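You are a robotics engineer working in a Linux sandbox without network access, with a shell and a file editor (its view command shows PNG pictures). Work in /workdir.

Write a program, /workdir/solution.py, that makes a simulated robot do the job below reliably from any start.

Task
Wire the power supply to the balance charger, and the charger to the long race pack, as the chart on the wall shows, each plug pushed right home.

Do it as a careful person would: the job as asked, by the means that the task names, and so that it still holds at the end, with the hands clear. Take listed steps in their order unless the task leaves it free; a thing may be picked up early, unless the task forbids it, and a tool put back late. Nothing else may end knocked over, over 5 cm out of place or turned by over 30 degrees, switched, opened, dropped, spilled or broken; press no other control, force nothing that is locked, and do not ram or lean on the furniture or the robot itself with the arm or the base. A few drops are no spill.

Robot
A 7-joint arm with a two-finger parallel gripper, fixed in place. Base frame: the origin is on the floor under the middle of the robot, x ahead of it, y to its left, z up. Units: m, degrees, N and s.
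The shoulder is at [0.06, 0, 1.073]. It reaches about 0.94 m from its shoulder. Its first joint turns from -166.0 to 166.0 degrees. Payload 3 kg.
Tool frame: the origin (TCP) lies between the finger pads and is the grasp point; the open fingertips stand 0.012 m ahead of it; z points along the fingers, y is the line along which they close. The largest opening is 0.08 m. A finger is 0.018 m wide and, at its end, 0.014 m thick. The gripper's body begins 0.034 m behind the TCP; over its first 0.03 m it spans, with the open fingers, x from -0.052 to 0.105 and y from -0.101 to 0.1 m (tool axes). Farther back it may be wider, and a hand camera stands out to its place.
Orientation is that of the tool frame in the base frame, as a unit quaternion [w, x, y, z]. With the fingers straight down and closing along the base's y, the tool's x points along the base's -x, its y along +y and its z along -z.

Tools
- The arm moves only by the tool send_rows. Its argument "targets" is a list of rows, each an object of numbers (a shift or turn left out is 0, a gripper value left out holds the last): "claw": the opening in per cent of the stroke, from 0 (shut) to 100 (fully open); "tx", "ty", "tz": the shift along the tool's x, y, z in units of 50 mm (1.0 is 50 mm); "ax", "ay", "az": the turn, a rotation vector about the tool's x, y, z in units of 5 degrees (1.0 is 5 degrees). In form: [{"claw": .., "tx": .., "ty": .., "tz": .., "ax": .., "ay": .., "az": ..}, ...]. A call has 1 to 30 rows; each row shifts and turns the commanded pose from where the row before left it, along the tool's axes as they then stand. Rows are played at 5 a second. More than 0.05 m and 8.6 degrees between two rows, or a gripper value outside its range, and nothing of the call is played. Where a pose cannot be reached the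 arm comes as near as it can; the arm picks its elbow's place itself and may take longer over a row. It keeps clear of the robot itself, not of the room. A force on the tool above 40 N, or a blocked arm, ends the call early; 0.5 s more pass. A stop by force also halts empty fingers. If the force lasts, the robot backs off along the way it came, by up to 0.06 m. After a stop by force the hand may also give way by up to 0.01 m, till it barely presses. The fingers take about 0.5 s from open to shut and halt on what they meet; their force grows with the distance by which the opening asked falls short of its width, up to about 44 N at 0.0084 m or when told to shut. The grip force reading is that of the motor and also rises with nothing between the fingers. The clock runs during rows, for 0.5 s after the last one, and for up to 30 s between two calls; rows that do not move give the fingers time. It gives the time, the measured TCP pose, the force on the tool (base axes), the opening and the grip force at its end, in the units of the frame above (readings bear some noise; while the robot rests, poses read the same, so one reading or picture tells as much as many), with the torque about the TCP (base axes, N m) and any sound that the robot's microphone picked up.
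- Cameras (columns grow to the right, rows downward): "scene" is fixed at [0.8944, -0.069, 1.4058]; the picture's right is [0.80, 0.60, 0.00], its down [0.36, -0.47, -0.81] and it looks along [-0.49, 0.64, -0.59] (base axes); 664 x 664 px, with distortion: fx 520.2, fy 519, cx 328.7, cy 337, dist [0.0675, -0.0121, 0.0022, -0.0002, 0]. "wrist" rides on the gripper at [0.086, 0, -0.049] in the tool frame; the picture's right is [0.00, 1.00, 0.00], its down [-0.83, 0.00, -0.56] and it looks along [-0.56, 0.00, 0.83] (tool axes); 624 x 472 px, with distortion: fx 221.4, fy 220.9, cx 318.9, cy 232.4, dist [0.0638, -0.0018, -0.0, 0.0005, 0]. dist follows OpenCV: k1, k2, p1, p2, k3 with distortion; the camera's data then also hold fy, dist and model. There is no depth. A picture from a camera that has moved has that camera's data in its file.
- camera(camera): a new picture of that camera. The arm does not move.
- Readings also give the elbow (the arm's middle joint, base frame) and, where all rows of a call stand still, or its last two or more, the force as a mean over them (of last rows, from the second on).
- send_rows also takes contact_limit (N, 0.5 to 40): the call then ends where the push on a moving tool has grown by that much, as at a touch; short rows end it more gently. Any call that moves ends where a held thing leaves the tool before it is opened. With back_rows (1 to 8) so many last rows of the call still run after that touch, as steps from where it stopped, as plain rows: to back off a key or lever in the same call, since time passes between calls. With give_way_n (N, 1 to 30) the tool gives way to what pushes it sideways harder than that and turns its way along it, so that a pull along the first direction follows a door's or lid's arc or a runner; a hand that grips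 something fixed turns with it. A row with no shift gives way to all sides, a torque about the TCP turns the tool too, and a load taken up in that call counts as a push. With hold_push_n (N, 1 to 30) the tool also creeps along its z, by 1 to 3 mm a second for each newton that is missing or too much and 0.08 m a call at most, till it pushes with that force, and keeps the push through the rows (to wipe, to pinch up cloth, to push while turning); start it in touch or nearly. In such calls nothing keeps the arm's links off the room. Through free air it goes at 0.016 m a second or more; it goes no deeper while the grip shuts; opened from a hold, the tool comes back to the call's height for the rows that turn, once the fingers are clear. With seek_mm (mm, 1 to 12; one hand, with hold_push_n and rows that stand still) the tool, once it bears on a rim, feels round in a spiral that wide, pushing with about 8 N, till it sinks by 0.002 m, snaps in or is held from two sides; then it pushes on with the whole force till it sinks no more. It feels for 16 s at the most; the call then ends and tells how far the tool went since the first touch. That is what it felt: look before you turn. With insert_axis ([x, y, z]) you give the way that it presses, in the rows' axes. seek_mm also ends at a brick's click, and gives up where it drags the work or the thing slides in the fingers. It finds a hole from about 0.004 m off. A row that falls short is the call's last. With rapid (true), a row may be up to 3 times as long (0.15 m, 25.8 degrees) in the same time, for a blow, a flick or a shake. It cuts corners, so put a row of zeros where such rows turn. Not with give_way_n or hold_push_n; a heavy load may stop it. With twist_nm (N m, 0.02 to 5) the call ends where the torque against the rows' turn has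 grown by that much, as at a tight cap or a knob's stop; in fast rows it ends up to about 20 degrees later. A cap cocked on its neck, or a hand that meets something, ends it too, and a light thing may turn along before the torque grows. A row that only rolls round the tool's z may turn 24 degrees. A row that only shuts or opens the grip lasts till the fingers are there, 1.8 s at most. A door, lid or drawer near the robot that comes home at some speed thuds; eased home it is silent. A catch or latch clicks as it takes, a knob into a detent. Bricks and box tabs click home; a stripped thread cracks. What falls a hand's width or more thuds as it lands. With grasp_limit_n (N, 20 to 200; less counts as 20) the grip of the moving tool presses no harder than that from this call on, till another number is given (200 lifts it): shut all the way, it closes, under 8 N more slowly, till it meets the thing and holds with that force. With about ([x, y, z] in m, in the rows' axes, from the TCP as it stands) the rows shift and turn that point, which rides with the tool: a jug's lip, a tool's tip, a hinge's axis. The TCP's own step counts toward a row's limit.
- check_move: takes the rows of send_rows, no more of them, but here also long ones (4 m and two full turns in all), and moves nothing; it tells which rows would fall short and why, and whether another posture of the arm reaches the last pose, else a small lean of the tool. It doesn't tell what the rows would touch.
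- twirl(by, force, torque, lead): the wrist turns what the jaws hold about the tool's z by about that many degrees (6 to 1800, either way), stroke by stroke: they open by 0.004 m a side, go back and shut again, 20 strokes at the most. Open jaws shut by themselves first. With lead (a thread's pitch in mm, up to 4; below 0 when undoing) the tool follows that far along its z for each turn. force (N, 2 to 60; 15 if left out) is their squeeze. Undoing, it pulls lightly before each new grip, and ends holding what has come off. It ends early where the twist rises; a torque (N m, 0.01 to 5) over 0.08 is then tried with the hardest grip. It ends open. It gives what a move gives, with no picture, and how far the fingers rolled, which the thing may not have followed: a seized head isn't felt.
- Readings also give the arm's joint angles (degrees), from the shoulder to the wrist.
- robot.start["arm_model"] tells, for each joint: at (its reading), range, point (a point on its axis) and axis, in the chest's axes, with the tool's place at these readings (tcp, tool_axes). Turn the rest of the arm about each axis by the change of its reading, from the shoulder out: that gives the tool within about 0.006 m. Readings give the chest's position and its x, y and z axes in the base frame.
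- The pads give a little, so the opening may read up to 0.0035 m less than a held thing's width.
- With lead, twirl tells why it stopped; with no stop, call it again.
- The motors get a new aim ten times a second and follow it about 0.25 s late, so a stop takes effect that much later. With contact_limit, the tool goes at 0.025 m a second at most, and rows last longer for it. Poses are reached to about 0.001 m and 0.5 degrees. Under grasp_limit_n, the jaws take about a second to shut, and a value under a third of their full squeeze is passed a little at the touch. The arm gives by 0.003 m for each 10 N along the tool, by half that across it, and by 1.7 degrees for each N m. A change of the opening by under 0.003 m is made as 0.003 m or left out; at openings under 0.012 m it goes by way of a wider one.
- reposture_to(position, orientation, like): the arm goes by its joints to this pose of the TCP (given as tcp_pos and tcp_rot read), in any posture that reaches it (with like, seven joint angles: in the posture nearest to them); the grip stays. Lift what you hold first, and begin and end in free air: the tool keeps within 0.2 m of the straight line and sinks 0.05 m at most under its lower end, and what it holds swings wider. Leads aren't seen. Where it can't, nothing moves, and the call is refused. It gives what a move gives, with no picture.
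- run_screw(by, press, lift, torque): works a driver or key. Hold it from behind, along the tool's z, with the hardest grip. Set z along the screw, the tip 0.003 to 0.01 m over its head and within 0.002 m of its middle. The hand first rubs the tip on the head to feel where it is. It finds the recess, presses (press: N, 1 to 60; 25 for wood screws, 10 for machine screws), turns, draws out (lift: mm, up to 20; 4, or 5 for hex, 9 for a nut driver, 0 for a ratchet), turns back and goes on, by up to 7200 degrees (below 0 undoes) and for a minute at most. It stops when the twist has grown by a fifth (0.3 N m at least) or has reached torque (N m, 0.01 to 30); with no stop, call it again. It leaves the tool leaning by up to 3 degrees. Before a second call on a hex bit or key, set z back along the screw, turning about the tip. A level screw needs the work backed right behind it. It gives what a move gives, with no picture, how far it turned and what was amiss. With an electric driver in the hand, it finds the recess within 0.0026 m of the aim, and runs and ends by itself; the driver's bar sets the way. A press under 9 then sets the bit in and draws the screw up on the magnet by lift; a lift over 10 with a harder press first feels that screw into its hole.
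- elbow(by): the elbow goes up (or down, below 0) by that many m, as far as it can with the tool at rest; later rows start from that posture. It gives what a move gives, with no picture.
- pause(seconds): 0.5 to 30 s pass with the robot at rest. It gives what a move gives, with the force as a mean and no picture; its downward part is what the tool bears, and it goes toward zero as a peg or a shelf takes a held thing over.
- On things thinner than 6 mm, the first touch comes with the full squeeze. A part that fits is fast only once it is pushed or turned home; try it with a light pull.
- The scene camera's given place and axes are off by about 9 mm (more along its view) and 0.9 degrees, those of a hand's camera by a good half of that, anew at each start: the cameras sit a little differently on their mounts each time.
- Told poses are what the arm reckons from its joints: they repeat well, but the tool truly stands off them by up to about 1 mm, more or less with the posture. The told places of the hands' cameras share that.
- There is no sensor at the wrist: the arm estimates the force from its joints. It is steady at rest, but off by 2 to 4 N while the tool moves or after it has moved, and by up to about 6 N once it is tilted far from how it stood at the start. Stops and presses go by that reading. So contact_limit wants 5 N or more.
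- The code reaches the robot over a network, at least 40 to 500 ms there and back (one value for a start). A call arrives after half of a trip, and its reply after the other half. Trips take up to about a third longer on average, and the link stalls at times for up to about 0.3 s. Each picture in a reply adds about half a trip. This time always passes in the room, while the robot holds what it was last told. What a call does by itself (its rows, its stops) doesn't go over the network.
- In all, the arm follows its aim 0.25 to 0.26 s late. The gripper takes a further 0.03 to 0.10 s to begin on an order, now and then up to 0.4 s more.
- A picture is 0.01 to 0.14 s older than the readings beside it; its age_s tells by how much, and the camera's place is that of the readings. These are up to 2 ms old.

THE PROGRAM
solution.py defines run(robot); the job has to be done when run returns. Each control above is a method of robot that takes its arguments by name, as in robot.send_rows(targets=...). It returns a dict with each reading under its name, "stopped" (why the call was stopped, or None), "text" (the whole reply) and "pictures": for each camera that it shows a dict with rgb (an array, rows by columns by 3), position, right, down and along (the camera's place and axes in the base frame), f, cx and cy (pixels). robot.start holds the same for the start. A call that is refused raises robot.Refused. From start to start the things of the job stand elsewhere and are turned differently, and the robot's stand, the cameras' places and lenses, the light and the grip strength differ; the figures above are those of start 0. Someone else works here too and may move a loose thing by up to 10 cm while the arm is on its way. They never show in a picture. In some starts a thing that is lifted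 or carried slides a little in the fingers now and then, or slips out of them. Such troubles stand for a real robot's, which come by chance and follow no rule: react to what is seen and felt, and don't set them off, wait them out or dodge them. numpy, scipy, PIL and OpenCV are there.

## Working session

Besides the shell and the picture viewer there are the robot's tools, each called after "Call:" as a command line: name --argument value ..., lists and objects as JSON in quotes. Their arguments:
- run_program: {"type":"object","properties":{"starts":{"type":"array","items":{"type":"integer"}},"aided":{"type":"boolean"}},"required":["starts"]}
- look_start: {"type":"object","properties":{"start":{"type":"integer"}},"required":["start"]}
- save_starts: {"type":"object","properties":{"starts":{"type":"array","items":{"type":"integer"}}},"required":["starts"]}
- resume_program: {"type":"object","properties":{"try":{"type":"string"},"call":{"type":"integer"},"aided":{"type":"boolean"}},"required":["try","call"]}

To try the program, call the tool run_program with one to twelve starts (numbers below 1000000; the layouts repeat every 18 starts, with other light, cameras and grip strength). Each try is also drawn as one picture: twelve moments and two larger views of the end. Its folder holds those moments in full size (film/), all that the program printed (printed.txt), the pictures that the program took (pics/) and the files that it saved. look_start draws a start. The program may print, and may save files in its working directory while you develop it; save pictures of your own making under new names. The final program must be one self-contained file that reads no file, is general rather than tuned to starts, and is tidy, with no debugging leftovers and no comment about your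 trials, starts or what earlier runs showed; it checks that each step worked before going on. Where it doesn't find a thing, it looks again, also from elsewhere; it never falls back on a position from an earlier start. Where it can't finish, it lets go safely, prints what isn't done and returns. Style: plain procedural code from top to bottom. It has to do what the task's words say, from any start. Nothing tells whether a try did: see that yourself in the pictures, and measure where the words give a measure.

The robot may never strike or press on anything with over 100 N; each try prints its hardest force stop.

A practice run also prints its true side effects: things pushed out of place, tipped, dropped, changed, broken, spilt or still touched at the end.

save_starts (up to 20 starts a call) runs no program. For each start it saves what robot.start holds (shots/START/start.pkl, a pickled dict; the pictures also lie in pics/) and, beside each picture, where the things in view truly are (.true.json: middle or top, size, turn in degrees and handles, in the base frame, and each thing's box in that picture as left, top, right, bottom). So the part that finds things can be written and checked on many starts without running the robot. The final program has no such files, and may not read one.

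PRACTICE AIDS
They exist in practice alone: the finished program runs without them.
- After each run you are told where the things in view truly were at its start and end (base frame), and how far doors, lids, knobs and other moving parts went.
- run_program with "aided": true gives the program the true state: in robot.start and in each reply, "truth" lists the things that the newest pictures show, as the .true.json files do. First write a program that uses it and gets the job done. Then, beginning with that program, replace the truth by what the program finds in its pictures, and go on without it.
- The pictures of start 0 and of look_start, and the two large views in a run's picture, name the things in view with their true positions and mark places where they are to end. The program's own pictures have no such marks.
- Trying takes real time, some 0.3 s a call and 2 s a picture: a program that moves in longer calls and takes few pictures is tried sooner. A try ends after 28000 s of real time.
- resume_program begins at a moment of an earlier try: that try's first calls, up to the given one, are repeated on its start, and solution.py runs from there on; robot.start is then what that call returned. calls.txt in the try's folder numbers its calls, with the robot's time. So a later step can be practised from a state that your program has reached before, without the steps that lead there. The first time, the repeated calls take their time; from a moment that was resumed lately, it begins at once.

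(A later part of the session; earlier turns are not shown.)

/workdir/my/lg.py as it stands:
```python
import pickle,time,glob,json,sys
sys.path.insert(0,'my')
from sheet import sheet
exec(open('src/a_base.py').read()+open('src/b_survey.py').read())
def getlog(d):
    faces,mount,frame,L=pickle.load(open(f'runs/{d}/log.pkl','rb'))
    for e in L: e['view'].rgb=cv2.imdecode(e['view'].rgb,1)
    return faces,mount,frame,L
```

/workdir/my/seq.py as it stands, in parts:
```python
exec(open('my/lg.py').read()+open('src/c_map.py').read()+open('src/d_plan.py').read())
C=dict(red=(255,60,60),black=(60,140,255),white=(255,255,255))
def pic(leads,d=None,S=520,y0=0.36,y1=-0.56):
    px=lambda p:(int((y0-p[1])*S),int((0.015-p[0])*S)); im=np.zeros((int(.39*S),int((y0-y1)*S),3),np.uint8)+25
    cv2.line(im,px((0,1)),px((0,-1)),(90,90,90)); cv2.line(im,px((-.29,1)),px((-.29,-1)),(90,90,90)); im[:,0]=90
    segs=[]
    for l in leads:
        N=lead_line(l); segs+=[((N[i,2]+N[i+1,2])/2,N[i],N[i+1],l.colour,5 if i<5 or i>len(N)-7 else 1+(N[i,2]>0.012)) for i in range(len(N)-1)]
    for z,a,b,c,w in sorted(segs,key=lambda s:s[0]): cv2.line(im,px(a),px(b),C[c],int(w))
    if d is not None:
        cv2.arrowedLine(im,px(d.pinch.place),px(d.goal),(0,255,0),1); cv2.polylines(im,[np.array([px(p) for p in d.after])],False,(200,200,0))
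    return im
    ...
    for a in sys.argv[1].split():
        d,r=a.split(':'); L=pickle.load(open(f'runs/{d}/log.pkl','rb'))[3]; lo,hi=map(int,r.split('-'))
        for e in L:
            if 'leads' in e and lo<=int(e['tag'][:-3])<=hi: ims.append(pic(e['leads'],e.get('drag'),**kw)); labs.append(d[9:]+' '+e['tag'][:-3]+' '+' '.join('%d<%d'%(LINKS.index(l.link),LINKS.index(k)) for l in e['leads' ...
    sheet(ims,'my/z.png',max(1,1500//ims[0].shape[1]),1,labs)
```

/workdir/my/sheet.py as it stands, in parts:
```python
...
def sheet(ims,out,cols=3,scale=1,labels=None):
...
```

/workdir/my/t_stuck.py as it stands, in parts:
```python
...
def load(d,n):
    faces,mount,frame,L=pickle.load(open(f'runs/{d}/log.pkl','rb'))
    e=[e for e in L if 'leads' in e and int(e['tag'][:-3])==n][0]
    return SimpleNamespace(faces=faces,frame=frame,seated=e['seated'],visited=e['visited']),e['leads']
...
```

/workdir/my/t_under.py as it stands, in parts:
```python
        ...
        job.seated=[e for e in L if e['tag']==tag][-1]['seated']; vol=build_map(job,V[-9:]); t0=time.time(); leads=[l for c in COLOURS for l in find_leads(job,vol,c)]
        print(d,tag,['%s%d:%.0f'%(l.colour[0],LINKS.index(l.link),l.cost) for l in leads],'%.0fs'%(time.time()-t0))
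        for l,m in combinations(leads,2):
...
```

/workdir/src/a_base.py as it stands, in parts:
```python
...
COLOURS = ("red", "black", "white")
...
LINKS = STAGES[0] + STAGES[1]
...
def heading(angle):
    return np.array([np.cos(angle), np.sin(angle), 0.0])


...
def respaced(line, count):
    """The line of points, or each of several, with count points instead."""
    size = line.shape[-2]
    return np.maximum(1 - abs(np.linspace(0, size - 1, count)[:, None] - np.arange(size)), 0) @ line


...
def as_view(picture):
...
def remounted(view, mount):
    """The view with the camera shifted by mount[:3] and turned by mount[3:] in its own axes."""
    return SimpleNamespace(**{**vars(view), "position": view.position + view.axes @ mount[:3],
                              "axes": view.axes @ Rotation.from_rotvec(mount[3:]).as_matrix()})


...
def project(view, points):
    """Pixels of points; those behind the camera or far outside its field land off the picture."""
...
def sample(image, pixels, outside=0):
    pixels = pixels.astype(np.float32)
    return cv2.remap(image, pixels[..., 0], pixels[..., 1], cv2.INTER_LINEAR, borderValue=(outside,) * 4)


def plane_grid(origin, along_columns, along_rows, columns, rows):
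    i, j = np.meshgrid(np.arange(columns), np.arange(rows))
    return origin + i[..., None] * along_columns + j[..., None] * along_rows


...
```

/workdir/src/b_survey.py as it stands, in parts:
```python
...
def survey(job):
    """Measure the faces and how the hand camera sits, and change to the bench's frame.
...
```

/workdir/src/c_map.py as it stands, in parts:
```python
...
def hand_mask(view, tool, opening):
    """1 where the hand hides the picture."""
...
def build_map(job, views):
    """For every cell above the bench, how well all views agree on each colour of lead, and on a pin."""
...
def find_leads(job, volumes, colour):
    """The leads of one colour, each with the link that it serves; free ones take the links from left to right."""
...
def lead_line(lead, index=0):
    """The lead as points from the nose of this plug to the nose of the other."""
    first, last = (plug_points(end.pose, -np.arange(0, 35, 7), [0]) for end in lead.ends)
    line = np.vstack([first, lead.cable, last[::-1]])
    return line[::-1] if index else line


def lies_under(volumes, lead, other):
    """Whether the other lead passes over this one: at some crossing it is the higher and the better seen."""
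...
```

Call:
run_program --starts '[100,101,102,103,104,105,106,107,108,109]' --aided false

```text
start 100: the program ran to its end; ended at 1209 s after 547 calls; force stops 0; side effects: none; picture: runs/030_start100/film.png
truly, at the start (base frame, m): red charging lead middle [0.065, 0.674, 0.753]; red lead plug middle [0.07, 0.787, 0.755], turned -24.0 degrees; red lead plug middle [0.147, 0.753, 0.755], turned -24.0 degrees; black charging lead middle [0.187, 0.588, 0.753]; black lead plug middle [0.231, 0.693, 0.755], turned -44.0 degrees; black lead plug middle [0.291, 0.634, 0.755], turned -44.0 degrees; red charging lead middle [0.226, 0.442, 0.754]; red lead plug middle [0.268, 0.552, 0.755], turned -39.0 degrees; red lead plug middle [0.317, 0.496, 0.755], turned -36.0 degrees; white charging lead middle [0.276, 0.375, 0.753]; white lead plug middle [0.344, 0.452, 0.755], turned -64.0 degrees; white lead plug middle [0.39, 0.392, 0.755], turned -63.0 degrees; black charging lead middle [0.492, 0.212, 0.753]; black lead plug middle [0.519, 0.323, 0.755], turned -35.0 degrees; black lead plug middle [0.588, 0.274, 0.755], turned -35.0 degrees
truly, at the end (base frame, m): red charging lead middle [0.181, 0.646, 0.772]; red lead plug middle [0.197, 0.77, 0.792], turned -46.0 degrees; red lead plug middle [0.305, 0.662, 0.792], turned -45.0 degrees; black charging lead middle [0.208, 0.62, 0.771]; black lead plug middle [0.225, 0.741, 0.792], turned -46.0 degrees; black lead plug middle [0.332, 0.635, 0.792], turned -45.0 degrees; red charging lead middle [0.381, 0.453, 0.776]; red lead plug middle [0.38, 0.586, 0.792], turned -45.0 degrees; red lead plug middle [0.515, 0.451, 0.792], turned -45.0 degrees; white charging lead middle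 [0.421, 0.408, 0.771]; white lead plug middle [0.432, 0.531, 0.792], turned -45.0 degrees; white lead plug middle [0.545, 0.418, 0.792], turned -46.0 degrees; black charging lead middle [0.435, 0.415, 0.781]; black lead plug middle [0.407, 0.56, 0.792], turned -45.0 degrees; black lead plug middle [0.579, 0.388, 0.792], turned -45.0 degrees
All five leads are plugged in as the chart shows.

start 101: the program ran to its end; ended at 1041 s after 492 calls; force stops 0; side effects: none; picture: runs/030_start101/film.png
truly, at the start (base frame, m): red charging lead middle [0.123, 0.632, 0.753]; red lead plug middle [0.14, 0.745, 0.755], turned -30.0 degrees; red lead plug middle [0.213, 0.702, 0.755], turned -30.0 degrees; black charging lead middle [0.213, 0.552, 0.753]; black lead plug middle [0.246, 0.661, 0.755], turned -39.0 degrees; black lead plug middle [0.312, 0.608, 0.755], turned -39.0 degrees; red charging lead middle [0.286, 0.427, 0.753]; red lead plug middle [0.341, 0.528, 0.755], turned -49.0 degrees; red lead plug middle [0.394, 0.462, 0.755], turned -52.0 degrees; white charging lead middle [0.307, 0.339, 0.754]; white lead plug middle [0.393, 0.4, 0.755], turned -78.0 degrees; white lead plug middle [0.421, 0.325, 0.755], turned -76.0 degrees; black charging lead middle [0.557, 0.217, 0.753]; black lead plug middle [0.614, 0.315, 0.755], turned -52.0 degrees; black lead plug middle [0.666, 0.249, 0.755], turned -52.0 degrees
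truly, at the end (base frame, m): red charging lead middle [0.215, 0.612, 0.774]; red lead plug middle [0.232, 0.734, 0.792], turned -45.0 degrees; red lead plug middle [0.34, 0.626, 0.792], turned -45.0 degrees; black charging lead middle [0.245, 0.582, 0.771]; black lead plug middle [0.26, 0.705, 0.792], turned -44.0 degrees; black lead plug middle [0.367, 0.599, 0.792], turned -45.0 degrees; red charging lead middle [0.416, 0.42, 0.772]; red lead plug middle [0.415, 0.551, 0.792], turned -45.0 degrees; red lead plug middle [0.55, 0.416, 0.792], turned -45.0 degrees; white charging lead middle [0.457, 0.371, 0.77]; white lead plug middle [0.467, 0.495, 0.792], turned -44.0 degrees; white lead plug middle [0.58, 0.382, 0.792], turned -46.0 degrees; black charging lead middle [0.47, 0.38, 0.78]; black lead plug middle [0.442, 0.524, 0.792], turned -45.0 degrees; black lead plug middle [0.614, 0.352, 0.792], turned -45.0 degrees
All five leads are plugged in as the chart shows.

start 102: the program ran to its end; ended at 1442 s after 716 calls; force stops 2, the hardest at 40 N; side effects: none; picture: runs/030_start102/film.png
truly, at the start (base frame, m): red charging lead middle [-0.008, 0.654, 0.753]; red lead plug middle [0.074, 0.732, 0.755], turned -68.0 degrees; red lead plug middle [0.106, 0.654, 0.755], turned -68.0 degrees; black charging lead middle [0.21, 0.534, 0.753]; black lead plug middle [0.216, 0.647, 0.755], turned -25.0 degrees; black lead plug middle [0.292, 0.612, 0.755], turned -25.0 degrees; red charging lead middle [0.275, 0.414, 0.753]; red lead plug middle [0.312, 0.522, 0.755], turned -41.0 degrees; red lead plug middle [0.376, 0.467, 0.755], turned -41.0 degrees; white charging lead middle [0.413, 0.289, 0.752]; white lead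 plug middle [0.431, 0.39, 0.755], turned -23.0 degrees; white lead plug middle [0.508, 0.357, 0.755], turned -23.0 degrees; black charging lead middle [0.434, 0.192, 0.752]; black lead plug middle [0.48, 0.296, 0.755], turned -45.0 degrees; black lead plug middle [0.539, 0.237, 0.755], turned -45.0 degrees
truly, at the end (base frame, m): red charging lead middle [0.216, 0.61, 0.774]; red lead plug middle [0.232, 0.734, 0.792], turned -45.0 degrees; red lead plug middle [0.34, 0.626, 0.792], turned -45.0 degrees; black charging lead middle [0.243, 0.584, 0.772]; black lead plug middle [0.26, 0.706, 0.792], turned -45.0 degrees; black lead plug middle [0.367, 0.599, 0.792], turned -45.0 degrees; red charging lead middle [0.417, 0.418, 0.771]; red lead plug middle [0.415, 0.551, 0.792], turned -45.0 degrees; red lead plug middle [0.55, 0.416, 0.792], turned -45.0 degrees; white charging lead middle [0.449, 0.379, 0.775]; white lead plug middle [0.467, 0.495, 0.792], turned -45.0 degrees; white lead plug middle [0.58, 0.382, 0.792], turned -45.0 degrees; black charging lead middle [0.47, 0.381, 0.778]; black lead plug middle [0.442, 0.524, 0.792], turned -45.0 degrees; black lead plug middle [0.614, 0.353, 0.792], turned -45.0 degrees
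All five leads are plugged in as the chart shows.

start 103: the program ran to its end; ended at 1356 s after 602 calls; force stops 1, the hardest at 40 N; side effects: none; picture: runs/030_start103/film.png
truly, at the start (base frame, m): red charging lead middle [-0.032, 0.522, 0.751]; red lead plug middle [0.026, 0.62, 0.755], turned -52.0 degrees; red lead plug middle [0.077, 0.554, 0.755], turned -52.0 degrees; black charging lead middle [0.135, 0.51, 0.753]; black lead plug middle [0.181, 0.609, 0.755], turned -46.0 degrees; black lead plug middle [0.239, 0.562, 0.755], turned -45.0 degrees; red charging lead middle [0.156, 0.504, 0.753]; red lead plug middle [0.223, 0.6, 0.755], turned -57.0 degrees; red lead plug middle [0.264, 0.526, 0.755], turned -52.0 degrees; white charging lead middle [0.29, 0.352, 0.753]; white lead plug middle [0.302, 0.462, 0.755], turned -29.0 degrees; white lead plug middle [0.376, 0.422, 0.755], turned -29.0 degrees; black charging lead middle [0.299, 0.259, 0.753]; black lead plug middle [0.39, 0.328, 0.755], turned -73.0 degrees; black lead plug middle [0.411, 0.247, 0.755], turned -75.0 degrees
truly, at the end (base frame, m): red charging lead middle [-0.016, 0.505, 0.751]; red charging lead middle [0.096, 0.363, 0.746]; red lead plug middle [0.159, 0.447, 0.755], turned -56.0 degrees; red lead plug middle [0.176, 0.428, 0.755], turned -31.0 degrees; white charging lead middle [0.29, 0.352, 0.753]; white lead plug middle [0.302, 0.462, 0.755], turned -29.0 degrees; white lead plug middle [0.376, 0.422, 0.755], turned -29.0 degrees; black charging lead middle [0.299, 0.259, 0.753]; black lead plug middle [0.39, 0.328, 0.755], turned -73.0 degrees; black lead plug middle [0.411, 0.247, 0.755], turned -75.0 degrees; teal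 club t-shirt middle [0.711, 0.014, 0.798], its own corners (two of the hem, then the upper outer ends) [[0.783, -0.047, 0.757], [0.69, 0.008, 0.756], [0.859, 0.048, 0.766], [0.718, -0.078, 0.755]], the middle of its top edge [0.656, 0.115, 0.758], 12% lying open; laundry basket middle [0.721, 0.035, 0.795], turned 45.0 degrees; grey practice wheel middle [0.891, 0.247, 0.762], turned -75.0 degrees
Not finished: a black plug lies where the hand cannot get at it. Sockets without a plug: supply +, charger IN +, charger IN -, charger OUT +, pack +, charger BAL, pack BAL, charger OUT -, pack -.

start 104: the program ran to its end; ended at 967 s after 466 calls; force stops 0; side effects: none; picture: runs/030_start104/film.png
truly, at the start (base frame, m): red charging lead middle [0.026, 0.557, 0.752]; red lead plug middle [0.027, 0.671, 0.755], turned -23.0 degrees; red lead plug middle [0.105, 0.639, 0.755], turned -23.0 degrees; black charging lead middle [0.14, 0.598, 0.752]; black lead plug middle [0.177, 0.709, 0.755], turned -44.0 degrees; black lead plug middle [0.238, 0.65, 0.755], turned -44.0 degrees; red charging lead middle [0.28, 0.475, 0.753]; red lead plug middle [0.282, 0.589, 0.755], turned -23.0 degrees; red lead plug middle [0.36, 0.556, 0.755], turned -23.0 degrees; white charging lead middle [0.427, 0.34, 0.753]; white lead plug middle [0.455, 0.446, 0.755], turned -40.0 degrees; white lead plug middle [0.519, 0.392, 0.755], turned -40.0 degrees; black charging lead middle [0.277, 0.328, 0.752]; black lead plug middle [0.377, 0.382, 0.755], turned -84.0 degrees; black lead plug middle [0.386, 0.298, 0.755], turned -84.0 degrees; teal club t-shirt middle [0.711, 0.084, 0.798], its own corners (two of the hem, then the upper outer ends) [[0.783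, 0.024, 0.757], [0.69, 0.078, 0.756], [0.859, 0.119, 0.766], [0.718, -0.007, 0.755]], the middle of its top edge [0.656, 0.186, 0.758], 12% lying open
truly, at the end (base frame, m): red charging lead middle [0.18, 0.646, 0.774]; red lead plug middle [0.197, 0.77, 0.792], turned -45.0 degrees; red lead plug middle [0.305, 0.662, 0.792], turned -45.0 degrees; black charging lead middle [0.212, 0.616, 0.772]; black lead plug middle [0.225, 0.741, 0.792], turned -45.0 degrees; black lead plug middle [0.332, 0.635, 0.792], turned -45.0 degrees; red charging lead middle [0.382, 0.454, 0.772]; red lead plug middle [0.38, 0.587, 0.792], turned -45.0 degrees; red lead plug middle [0.515, 0.452, 0.792], turned -45.0 degrees; white charging lead middle [0.426, 0.406, 0.771]; white lead plug middle [0.432, 0.531, 0.792], turned -45.0 degrees; white lead plug middle [0.545, 0.418, 0.792], turned -45.0 degrees; black charging lead middle [0.435, 0.416, 0.78]; black lead plug middle [0.407, 0.56, 0.792], turned -45.0 degrees; black lead plug middle [0.579, 0.388, 0.792], turned -45.0 degrees
All five leads are plugged in as the chart shows.

start 105: the program ran to its end; ended at 956 s after 468 calls; force stops 0; side effects: none; picture: runs/030_start105/film.png
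truly, at the start (base frame, m): red charging lead middle [-0.09, 0.624, 0.752]; red lead plug middle [-0.008, 0.703, 0.755], turned -68.0 degrees; red lead plug middle [0.024, 0.625, 0.755], turned -68.0 degrees; black charging lead middle [0.096, 0.611, 0.753]; black lead plug middle [0.191, 0.673, 0.755], turned -79.0 degrees; black lead plug middle [0.208, 0.59, 0.755], turned -79.0 degrees; red charging lead middle [0.243, 0.439, 0.753]; red lead plug middle [0.276, 0.548, 0.755], turned -39.0 degrees; red lead plug middle [0.342, 0.496, 0.755], turned -39.0 degrees; white charging lead middle [0.348, 0.309, 0.753]; white lead plug middle [0.375, 0.417, 0.755], turned -36.0 degrees; white lead plug middle [0.442, 0.367, 0.755], turned -36.0 degrees; black charging lead middle [0.303, 0.216, 0.752]; black lead plug middle [0.347, 0.32, 0.756], turned -45.0 degrees; black lead plug middle [0.408, 0.262, 0.755], turned -45.0 degrees; teal club t-shirt middle [0.676, 0.049, 0.798], its own corners (two of the hem, then the upper outer ends) [[0.748, -0.012, 0.757], [0.655, 0.043, 0.756], [0.824, 0.084, 0.766], [0.682, -0.042, 0.755]], the middle of its top edge [0.62, 0.15, 0.758], 12% lying open
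truly, at the end (base frame, m): red charging lead middle [0.145, 0.611, 0.773]; red lead plug middle [0.162, 0.734, 0.792], turned -45.0 degrees; red lead plug middle [0.27, 0.626, 0.792], turned -45.0 degrees; black charging lead middle [0.173, 0.583, 0.772]; black lead plug middle [0.19, 0.706, 0.792], turned -45.0 degrees; black lead plug middle [0.297, 0.599, 0.792], turned -45.0 degrees; red charging lead middle [0.345, 0.418, 0.774]; red lead plug middle [0.345, 0.551, 0.792], turned -45.0 degrees; red lead plug middle [0.48, 0.416, 0.792], turned -45.0 degrees; white charging lead middle [0.386, 0.372, 0.771]; white lead plug middle [0.396, 0.495, 0.792], turned -45.0 degrees; white lead plug middle [0.509, 0.382, 0.792], turned -45.0 degrees; black charging lead middle [0.399, 0.38, 0.78]; black lead plug middle [0.372, 0.524, 0.792], turned -45.0 degrees; black lead plug middle [0.543, 0.353, 0.792], turned -45.0 degrees
All five leads are plugged in as the chart shows.

start 106: the program ran to its end; ended at 1138 s after 520 calls; force stops 0; side effects: none; picture: runs/030_start106/film.png
truly, at the start (base frame, m): red charging lead middle [0.064, 0.621, 0.752]; red lead plug middle [0.155, 0.69, 0.755], turned -75.0 degrees; red lead plug middle [0.177, 0.609, 0.755], turned -75.0 degrees; black charging lead middle [0.301, 0.573, 0.753]; black lead plug middle [0.3, 0.687, 0.755], turned -21.0 degrees; black lead plug middle [0.378, 0.657, 0.755], turned -21.0 degrees; red charging lead middle [0.327, 0.468, 0.753]; red lead plug middle [0.392, 0.561, 0.755], turned -57.0 degrees; red lead plug middle [0.438, 0.491, 0.755], turned -56.0 degrees; white charging lead middle [0.322, 0.359, 0.753]; white lead plug middle [0.371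, 0.459, 0.756], turned -50.0 degrees; white lead plug middle [0.428, 0.392, 0.755], turned -50.0 degrees; black charging lead middle [0.371, 0.261, 0.75]; black lead plug middle [0.469, 0.318, 0.755], turned -81.0 degrees; black lead plug middle [0.482, 0.235, 0.755], turned -81.0 degrees
truly, at the end (base frame, m): red charging lead middle [0.287, 0.611, 0.772]; red lead plug middle [0.303, 0.734, 0.792], turned -45.0 degrees; red lead plug middle [0.411, 0.626, 0.792], turned -45.0 degrees; black charging lead middle [0.314, 0.583, 0.774]; black lead plug middle [0.331, 0.706, 0.792], turned -45.0 degrees; black lead plug middle [0.438, 0.599, 0.792], turned -45.0 degrees; red charging lead middle [0.486, 0.418, 0.775]; red lead plug middle [0.486, 0.551, 0.792], turned -45.0 degrees; red lead plug middle [0.621, 0.416, 0.792], turned -45.0 degrees; white charging lead middle [0.528, 0.371, 0.771]; white lead plug middle [0.538, 0.495, 0.792], turned -45.0 degrees; white lead plug middle [0.651, 0.382, 0.792], turned -45.0 degrees; black charging lead middle [0.542, 0.382, 0.775]; black lead plug middle [0.513, 0.524, 0.792], turned -45.0 degrees; black lead plug middle [0.685, 0.352, 0.792], turned -45.0 degrees
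All five leads are plugged in as the chart shows.

start 107: the program ran to its end; ended at 1188 s after 601 calls; force stops 1, the hardest at 40 N; side effects: none; picture: runs/030_start107/film.png
truly, at the start (base frame, m): red charging lead middle [0.041, 0.658, 0.753]; red lead plug middle [0.095, 0.758, 0.755], turned -50.0 degrees; red lead plug middle [0.149, 0.694, 0.755], turned -50.0 degrees; black charging lead middle [0.203, 0.506, 0.753]; black lead plug middle [0.266, 0.602, 0.755], turned -56.0 degrees; black lead plug middle [0.313, 0.532, 0.755], turned -54.0 degrees; red charging lead middle [0.24, 0.453, 0.754]; red lead plug middle [0.277, 0.561, 0.755], turned -41.0 degrees; red lead plug middle [0.34, 0.505, 0.755], turned -41.0 degrees; white charging lead middle [0.376, 0.392, 0.753]; white lead plug middle [0.435, 0.486, 0.755], turned -53.0 degrees; white lead plug middle [0.485, 0.418, 0.755], turned -55.0 degrees; black charging lead middle [0.427, 0.305, 0.753]; black lead plug middle [0.528, 0.358, 0.755], turned -85.0 degrees; black lead plug middle [0.536, 0.274, 0.755], turned -84.0 degrees
truly, at the end (base frame, m): red charging lead middle [0.182, 0.646, 0.771]; red lead plug middle [0.197, 0.77, 0.792], turned -46.0 degrees; red lead plug middle [0.305, 0.661, 0.792], turned -45.0 degrees; black charging lead middle [0.208, 0.618, 0.773]; black lead plug middle [0.225, 0.741, 0.792], turned -45.0 degrees; black lead plug middle [0.332, 0.635, 0.792], turned -45.0 degrees; red charging lead middle [0.381, 0.453, 0.774]; red lead plug middle [0.38, 0.587, 0.792], turned -45.0 degrees; red lead plug middle [0.515, 0.451, 0.792], turned -45.0 degrees; white charging lead middle [0.422, 0.407, 0.77]; white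 lead plug middle [0.432, 0.531, 0.792], turned -45.0 degrees; white lead plug middle [0.545, 0.417, 0.792], turned -45.0 degrees; black charging lead middle [0.434, 0.416, 0.78]; black lead plug middle [0.407, 0.56, 0.792], turned -45.0 degrees; black lead plug middle [0.579, 0.388, 0.792], turned -45.0 degrees
All five leads are plugged in as the chart shows.

start 108: the program ran to its end; ended at 1233 s after 608 calls; force stops 0; side effects: none; picture: runs/030_start108/film.png
truly, at the start (base frame, m): red charging lead middle [0.129, 0.648, 0.753]; red lead plug middle [0.158, 0.759, 0.755], turned -37.0 degrees; red lead plug middle [0.226, 0.708, 0.755], turned -37.0 degrees; black charging lead middle [0.187, 0.458, 0.751]; black lead plug middle [0.261, 0.544, 0.755], turned -62.0 degrees; black lead plug middle [0.3, 0.47, 0.755], turned -62.0 degrees; red charging lead middle [0.358, 0.414, 0.753]; red lead plug middle [0.347, 0.528, 0.755], turned -16.0 degrees; red lead plug middle [0.428, 0.505, 0.755], turned -16.0 degrees; white charging lead middle [0.505, 0.354, 0.753]; white lead plug middle [0.554, 0.453, 0.755], turned -48.0 degrees; white lead plug middle [0.61, 0.391, 0.755], turned -48.0 degrees; black charging lead middle [0.438, 0.273, 0.753]; black lead plug middle [0.528, 0.343, 0.756], turned -74.0 degrees; black lead plug middle [0.552, 0.262, 0.755], turned -74.0 degrees
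truly, at the end (base frame, m): red charging lead middle [0.252, 0.646, 0.772]; red lead plug middle [0.268, 0.77, 0.792], turned -46.0 degrees; red lead plug middle [0.376, 0.662, 0.792], turned -45.0 degrees; black charging lead middle [0.279, 0.619, 0.773]; black lead plug middle [0.296, 0.741, 0.792], turned -45.0 degrees; black lead plug middle [0.403, 0.635, 0.792], turned -45.0 degrees; red charging lead middle [0.45, 0.459, 0.771]; red lead plug middle [0.451, 0.587, 0.792], turned -45.0 degrees; red lead plug middle [0.586, 0.451, 0.792], turned -45.0 degrees; white charging lead middle [0.489, 0.41, 0.773]; white lead plug middle [0.502, 0.53, 0.792], turned -44.0 degrees; white lead plug middle [0.615, 0.418, 0.792], turned -45.0 degrees; black charging lead middle [0.506, 0.416, 0.777]; black lead plug middle [0.478, 0.56, 0.792], turned -45.0 degrees; black lead plug middle [0.649, 0.388, 0.792], turned -45.0 degrees
All five leads are plugged in as the chart shows.

start 109: the program ran to its end; ended at 971 s after 468 calls; force stops 0; side effects: none; picture: runs/030_start109/film.png
truly, at the start (base frame, m): red charging lead middle [-0.045, 0.617, 0.753]; red lead plug middle [0.035, 0.697, 0.755], turned -67.0 degrees; red lead plug middle [0.068, 0.62, 0.755], turned -67.0 degrees; black charging lead middle [0.045, 0.514, 0.752]; black lead plug middle [0.134, 0.586, 0.755], turned -73.0 degrees; black lead plug middle [0.159, 0.505, 0.755], turned -73.0 degrees; red charging lead middle [0.177, 0.516, 0.756]; red lead plug middle [0.174, 0.634, 0.755], turned -51.0 degrees; red lead plug middle [0.227, 0.569, 0.755], turned -51.0 degrees; white charging lead middle [0.386, 0.27, 0.753]; white lead plug middle [0.39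, 0.381, 0.755], turned -24.0 degrees; white lead plug middle [0.466, 0.346, 0.755], turned -24.0 degrees; black charging lead middle [0.483, 0.224, 0.753]; black lead plug middle [0.534, 0.326, 0.755], turned -48.0 degrees; black lead plug middle [0.59, 0.263, 0.755], turned -48.0 degrees
truly, at the end (base frame, m): red charging lead middle [0.145, 0.611, 0.773]; red lead plug middle [0.161, 0.734, 0.792], turned -45.0 degrees; red lead plug middle [0.27, 0.626, 0.792], turned -45.0 degrees; black charging lead middle [0.174, 0.583, 0.772]; black lead plug middle [0.19, 0.706, 0.792], turned -45.0 degrees; black lead plug middle [0.297, 0.599, 0.792], turned -45.0 degrees; red charging lead middle [0.366, 0.41, 0.782]; red lead plug middle [0.345, 0.551, 0.792], turned -45.0 degrees; red lead plug middle [0.48, 0.416, 0.792], turned -45.0 degrees; white charging lead middle [0.386, 0.372, 0.771]; white lead plug middle [0.396, 0.495, 0.792], turned -45.0 degrees; white lead plug middle [0.509, 0.382, 0.792], turned -45.0 degrees; black charging lead middle [0.399, 0.381, 0.78]; black lead plug middle [0.372, 0.524, 0.792], turned -45.0 degrees; black lead plug middle [0.543, 0.353, 0.792], turned -45.0 degrees
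All five leads are plugged in as the chart shows.
```

View /workdir/runs/030_start103/film.png

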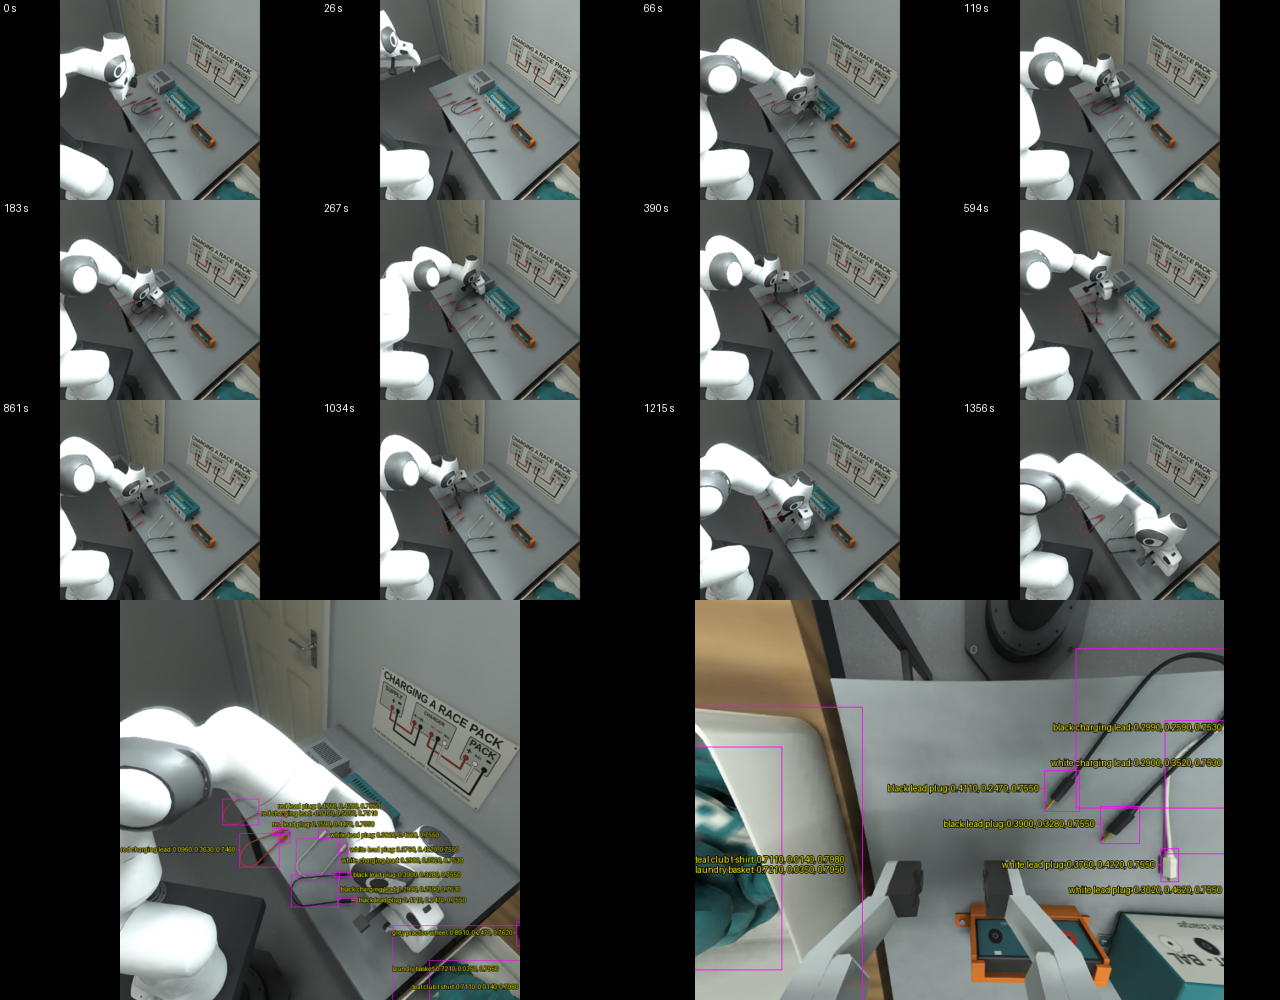

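```bash
cd /workdir; cp solution.py my/sol_030.py; ls runs/030_start103/pics | wc -l; ls runs/030_start103/pics | head -8; cat runs/030_start103/pics/$(ls runs/030_start103/pics | grep json | sed -n 20p) | head -c 700; echo; for d in 023_start31 026_start49; do tail -1 runs/$d/dev.txt; done; head -3 runs/030_start103/calls.txt
```

```text
472
000_scene.json
000_scene.png
000_wrist.json
000_wrist.png
002_scene.json
002_scene.png
003_wrist.json
003_wrist.png
{"position": [0.3878, 0.3747, 0.919], "right": [-0.7658, -0.6431, 0.002], "down": [-0.532, 0.6352, 0.5599], "along": [-0.3612, 0.4277, -0.8286], "f": 221.4, "cx": 318.9, "cy": 232.4, "fy": 220.9, "dist": [0.0638, -0.0018, -0.0, 0.0005, 0], "model": "radial", "age_s": 0.038}
END 10 real1898 dr2 dr2 B1 B1 R0 dr2 dr0 dr0 R0 dw3 db4 B4 B4 dr2 dw3 W3 W3 R2 - - - - R2
END 10 real2133 dr2 dr2 B1 db1 dr2 B1 R0 R0 dw3 B4 B4 dw3 W3 W3 R2 R2
1 3.6 s send_rows
2 3.8 s camera
3 5.0 s camera
```

```bash
cd /workdir && cat > my/replay.py <<'EOF'
# rebuild log.pkl (maps only) of a clean run from its pictures; usage: replay.py RUN "{mapno: socket seated before it}"
exec(open('my/lg.py').read()+open('src/c_map.py').read()+open('src/d_plan.py').read())
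import os
d=sys.argv[1]; SE=eval(sys.argv[2]) if len(sys.argv)>2 else {}
def pic(f):
    p=json.load(open(f)); p['rgb']=cv2.imread(f[:-4]+'png')[...,::-1].copy(); return p
F=sorted(glob.glob(f'runs/{d}/pics/*.json'),key=lambda f:(int(os.path.basename(f).split('_')[0]),f))
start={c:pic(f'runs/{d}/pics/000_{c}.json') for c in ('scene','wrist')}; F=F[2:]
class R:
    start=dict(pictures=start)
    def camera(s,camera):
        f=F.pop(0); assert camera in f,f; return dict(text='',pictures={camera:pic(f)})
travel=lambda *a,**k:True
job=SimpleNamespace(robot=R(),frame=(np.zeros(3),np.eye(3)),mount=np.zeros(6),faces={},seated=set(),snaps=0,aim=(np.array([.1,.4,1]),np.eye(3)),visited=[])
survey(job); print('survey',job.frame[0],job.mount)
CAM=np.column_stack([(0,1,0),(-0.83,0,-0.56),(-0.56,0,0.83)]); CAM=CAM/np.linalg.norm(CAM,axis=0)
V=[]
for f in F:
    p=json.load(open(f)); p['rgb']=0; v=as_view(p); o,A=job.frame; v.position,v.axes=(v.position-o)@A,A.T@v.axes; v.f=f
    T=v.axes@CAM.T; v.tool=(v.position-T@(0.086,0,-0.049),T); v.tilt=np.degrees(np.arcsin(T[0,2])); v.yaw=np.degrees(np.arctan2(-T[1,0],-T[0,0])); V.append(v)
L=[]; grp=[]; n=0
for v in V:
    if v.position[2]>0.17 and abs(v.tilt+15)<2 and abs(v.yaw)<3:
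        grp.append(v)
        if len(grp)==9:
            n+=1; job.seated=set(SE.get(n,job.seated)); vs=[]
            for g in grp:
                w=remounted(g,job.mount); w.rgb=pic(g.f)['rgb']; w.hidden=hand_mask(w,g.tool,0.012); vs.append(w)
            vol=build_map(job,vs); leads=[l for c in COLOURS for l in find_leads(job,vol,c)]
            for l in leads: l.under={o.link for o in leads if o is not l and lies_under(vol,l,o)}
            for l in leads: l.hooked={o.link for o in leads if o.link in l.under and l.link in o.under}
            L.append(dict(tag='%dmap'%n,leads=leads,seated=set(job.seated),visited=[],files=[g.f for g in grp])); grp=[]
            print('MAP',n,os.path.basename(v.f)[:4],['%s%d:%.0f'%(l.colour[0],LINKS.index(l.link),l.cost) for l in leads],flush=True)
    else:
        print('   pic',os.path.basename(v.f)[:4],(v.tool[0]*1000).round(),round(v.yaw))
        if L and v.tool[0][2]>0.1: L[-1]['pinch']=(v.tool[0],v.yaw)
pickle.dump((job.faces,job.mount,job.frame,L),open(f'runs/{d}/log.pkl','wb'))
EOF
python3 - <<'EOF'
s=open('/workdir/my/seq.py').read()
s=s.replace("cv2.polylines(im,[np.array([px(p) for p in d.after])],False,(200,200,0))","hasattr(d,'after') and cv2.polylines(im,[np.array([px(p) for p in d.after])],False,(200,200,0))")
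s=s.replace("e.get('drag'),**kw)","e.get('drag') or ('pinch' in e and SimpleNamespace(pinch=SimpleNamespace(place=e['pinch'][0]),goal=e['pinch'][0]-0.02*heading(np.radians(e['pinch'][1]))) or None),**kw)")
open('/workdir/my/seq.py','w').write(s)
EOF
timeout 100 python3 my/replay.py 030_start103 2>&1 | head -24
```

```text
survey [0.30956197 0.59508841 0.74983866] [ 0.00678426  0.00129201  0.00635605 -0.00985798 -0.00013768  0.00061686]
MAP 1 072_ ['r0:9', 'r2:5', 'b1:6', 'b4:12', 'w3:10']
   pic 075_ [-70.  65. 114.] -12
MAP 2 105_ ['r2:5', 'r0:10', 'b1:7', 'b4:12', 'w3:10']
   pic 108_ [-122.  -11.  114.] 12
MAP 3 136_ ['r2:6', 'r0:10', 'b1:7', 'b4:11', 'w3:10']
   pic 139_ [-94. 100. 113.] -1
   pic 146_ [-60. 111.  73.] 0
   pic 148_ [-43. 111.  48.] 0
MAP 4 175_ ['r2:5', 'r0:10', 'w3:10']
   pic 178_ [-233.   50.  114.] 30
MAP 5 205_ ['r2:6', 'r0:10', 'b1:12', 'b4:37', 'w3:10']
   pic 208_ [-209.   77.  115.] 57
MAP 6 234_ ['r0:11', 'r2:5', 'b1:12', 'b4:30', 'w3:10']
   pic 237_ [-247.   34.  115.] 19
MAP 7 263_ ['r2:6', 'r0:11', 'b1:12', 'b4:30', 'w3:10']
   pic 266_ [-206.   74.  115.] 74
MAP 8 292_ ['r0:11', 'r2:5', 'b1:12', 'b4:31', 'w3:10']
   pic 295_ [-250.   44.  114.] 3
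MAP 9 321_ ['r0:10', 'r2:17', 'w3:11']
```

```bash
cd /workdir && timeout 560 python3 my/replay.py 030_start103 "{4:[('supply','-')]}" 2>&1 | tr '\n' ' ' | sed 's/MAP/\nMAP/g'; python3 my/seq.py "030_start103:1-20" "y0=0.32,y1=-0.25,S=640"
```

```text
survey [0.30956197 0.59508841 0.74983866] [ 0.00678426  0.00129201  0.00635605 -0.00985798 -0.00013768  0.00061686] 
MAP 1 072_ ['r0:9', 'r2:5', 'b1:6', 'b4:12', 'w3:10']    pic 075_ [-70.  65. 114.] -12 
MAP 2 105_ ['r2:5', 'r0:10', 'b1:7', 'b4:12', 'w3:10']    pic 108_ [-122.  -11.  114.] 12 
MAP 3 136_ ['r2:6', 'r0:10', 'b1:7', 'b4:11', 'w3:10']    pic 139_ [-94. 100. 113.] -1    pic 146_ [-60. 111.  73.] 0    pic 148_ [-43. 111.  48.] 0 
MAP 4 175_ ['r2:5', 'r0:10', 'b1:9', 'b4:12', 'w3:10']    pic 178_ [-233.   50.  114.] 30 
MAP 5 205_ ['r2:6', 'r0:10', 'b1:9', 'b4:12', 'w3:10']    pic 208_ [-209.   77.  115.] 57 
MAP 6 234_ ['r0:11', 'r2:5', 'b1:10', 'b4:12', 'w3:10']    pic 237_ [-247.   34.  115.] 19 
MAP 7 263_ ['r2:6', 'r0:11', 'b1:10', 'b4:12', 'w3:10']    pic 266_ [-206.   74.  115.] 74 
MAP 8 292_ ['r0:11', 'r2:5', 'b1:10', 'b4:12', 'w3:10']    pic 295_ [-250.   44.  114.] 3 
MAP 9 321_ ['r0:10', 'r2:17', 'b1:12', 'b4:12', 'w3:11']    pic 324_ [-207.   65.  115.] 81 
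MAP 10 350_ ['r0:10', 'r2:15', 'b1:8', 'b4:12', 'w3:10']    pic 353_ [-165.   24.  116.] 70 
MAP 11 379_ ['r0:10', 'r2:17', 'b1:9', 'b4:12', 'w3:10']    pic 381_ [-275.   80.  116.] -6 
MAP 12 407_ ['r0:10', 'r2:20', 'b1:9', 'b4:11', 'w3:10']    pic 410_ [-176.   61.  117.] 80 
MAP 13 435_ ['r0:10', 'r2:20', 'b1:10', 'b4:12', 'w3:10']    pic 438_ [-247.  -48.  116.] 9 
MAP 14 463_ ['r0:10', 'r2:14', 'b1:10', 'b4:12', 'w3:10']    pic 466_ [-280.  145.  116.] -5 
MAP 15 491_ ['r2:14', 'r0:12', 'b1:9', 'b4:12', 'w3:10']    pic 494_ [-167.  143.  117.] 76 
MAP 16 519_ ['r2:16', 'r0:11', 'b1:10', 'b4:12', 'w3:10']    pic 522_ [-168.  141.  115.] 76 
MAP 17 547_ ['r2:15', 'r0:12', 'b1:9', 'b4:12', 'w3:10']    pic 550_ [-222.  132.  114.] 81 
MAP 18 575_ ['r0:9', 'r2:17', 'w3:10'] 
MAP 19 594_ ['r2:18', 'r0:7', 'b1:9', 'b4:8', 'w3:10']    pic 596_ [-170.   53.  114.] 49 
MAP 20 622_ ['r0:10', 'r2:16', 'b1:11', 'b4:12', 'w3:10']    pic 624_ [-114.  221.  114.] 53 
MAP 21 649_ ['r0:9', 'r2:18', 'b1:11', 'b4:12', 'w3:10'] 
```

View /workdir/my/z.png

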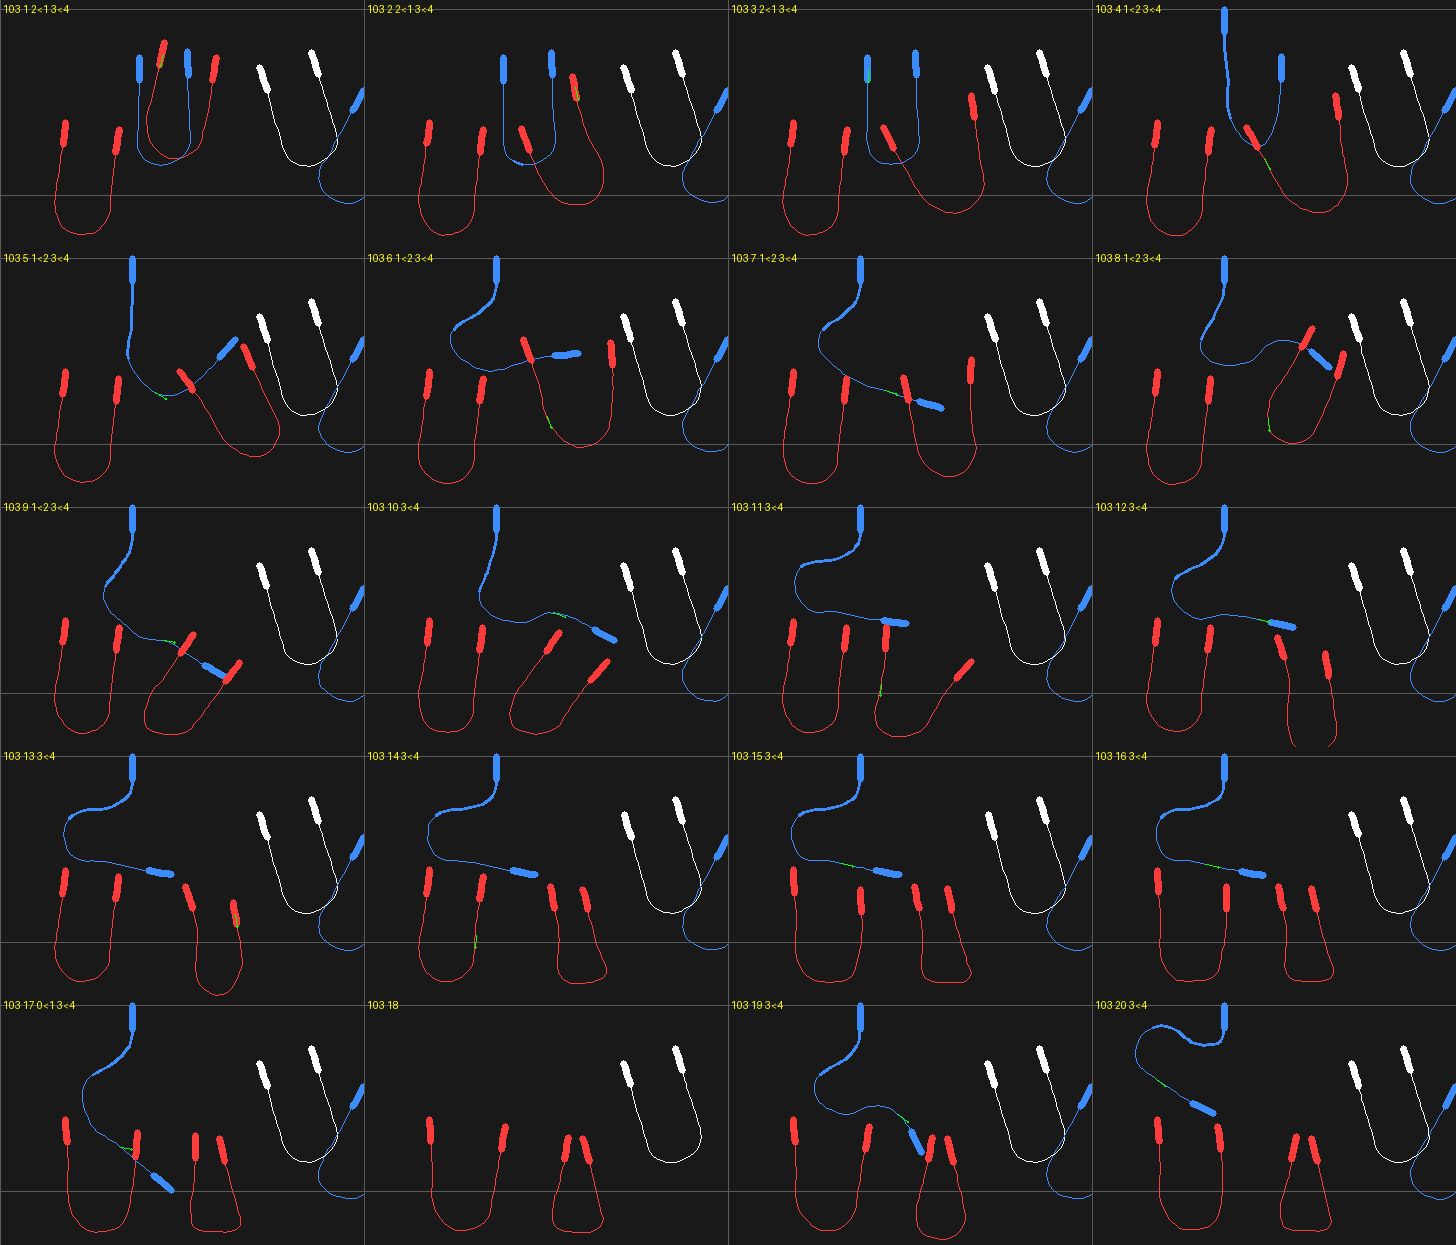

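```bash
cd /workdir && cat > my/t_cross.py <<'EOF'
exec(open('my/lg.py').read()+open('src/c_map.py').read()+open('src/d_plan.py').read())
faces,mount,frame,L=pickle.load(open('runs/030_start103/log.pkl','rb')); o,A=frame
ims=[];labs=[]
for e in L[2:8]:
    b=[l for l in e['leads'] if l.link==LINKS[1]][0]; r=[l for l in e['leads'] if l.link==LINKS[2]][0]
    B,Rr=respaced(lead_line(b),400),respaced(lead_line(r),400); g,n=cKDTree(Rr[:,:2]).query(B[:,:2]); i=g.argmin(); c=B[i]
    print(e['tag'],(c*1000).round(1),(Rr[n[i]]*1000).round(1),n[i],[ (x.pose*[1000,1000,1000,57,57]).round() for x in r.ends])
    vs=[]
    for f in e['files']:
        p=json.load(open(f)); p['rgb']=cv2.imread(f[:-4]+'png')[...,::-1].copy(); v=as_view(p); v.position,v.axes=(v.position-o)@A,A.T@v.axes; vs.append(remounted(v,mount))
    for v in sorted(vs,key=lambda v:np.linalg.norm(v.position-c))[:3]:
        G=plane_grid(c+(0.045,0.045,0),np.array([0,-0.0004,0]),np.array([-0.0004,0,0]),225,225); ims.append(cv2.convertScaleAbs(sample(v.rgb,project(v,G)),alpha=1.5)); labs.append(e['tag'])
sheet(ims,'my/z.png',6,1,labs)
EOF
python3 my/t_cross.py; python3 - <<'EOF'
import pickle
s=pickle.load(open('/workdir/shots/0/start.pkl','rb')); m=s['arm_model']
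print([(j['range']) for j in m['joints']] if 'joints' in m else m)
EOF
```

```text
3map [-239.4   48.7    5.2] [-239.5   48.7    2. ] 62 [array([-185.,   78.,    6.,   28.,    0.]), array([-134.,  -60.,    6.,    8.,    0.])]
4map [-212.9   62.8    2. ] [-213.2   62.8    5.5] 33 [array([-185.,   78.,    6.,   27.,    0.]), array([-134.,  -60.,    6.,    8.,    0.])]
5map [-199.7   21.5    2. ] [-199.7   22.1    5.2] 30 [array([-176.,   40.,    6.,   37.,    0.]), array([-137.,  -61.,    6.,   23.,    0.])]
6map [-158.7   59.5    2. ] [-159.2   59.3    5.5] 35 [array([-126.,   71.,    6.,   19.,    0.]), array([-131.,  -66.,    6.,    4.,    0.])]
7map [-218.9   38.7    2. ] [-219.2   38.7    5.5] 34 [array([-186.,   46.,    6.,   13.,    0.]), array([-157.,  -60.,    6.,   -2.,    0.])]
8map [-136.5   -9.7    2. ] [-136.3   -9.9    4.9] 367 [array([-149.,  -74.,    6.,  342.,    0.]), array([-109.,  -25.,    6.,  329.,    0.])]
{'at': [59.48, -22.1, 32.62, 141.67, 13.86, 57.98, 82.84], 'range': [[-164.0, 164.0], [-99.0, 99.0], [-164.0, 164.0], [6.0, 174.0], [-164.0, 164.0], [-33.0, 179.0], [-209.0, 119.0]], 'point': [[0.06, 0.0, 0.0], [0.06, 0.0, 0.0], [-0.0004, -0.1024, 0.2928], [-0.006, -0.0244, 0.3189], [0.0212, 0.3432, 0.1832], [0.0212, 0.3432, 0.1832], [0.0323, 0.4305, 0.0762]], 'axis': [[0.0, 0.0, 1.0], [-0.8614, 0.5079, 0.0], [-0.1911, -0.3241, 0.9265], [-0.9792, -0.0025, -0.2028], [0.1077, 0.8409, -0.5303], [-0.9919, 0.1272, 0.0003], [-0.0003, 0.0, -1.0]], 'slides': [False, False, False, False, False, False, False], 'tcp': [0.0323, 0.4305, -0.0238], 'tool_axes': [[-1.0, 0.0025, 0.0003], [0.0025, 1.0, 0.0], [-0.0003, 0.0, -1.0]]}
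```

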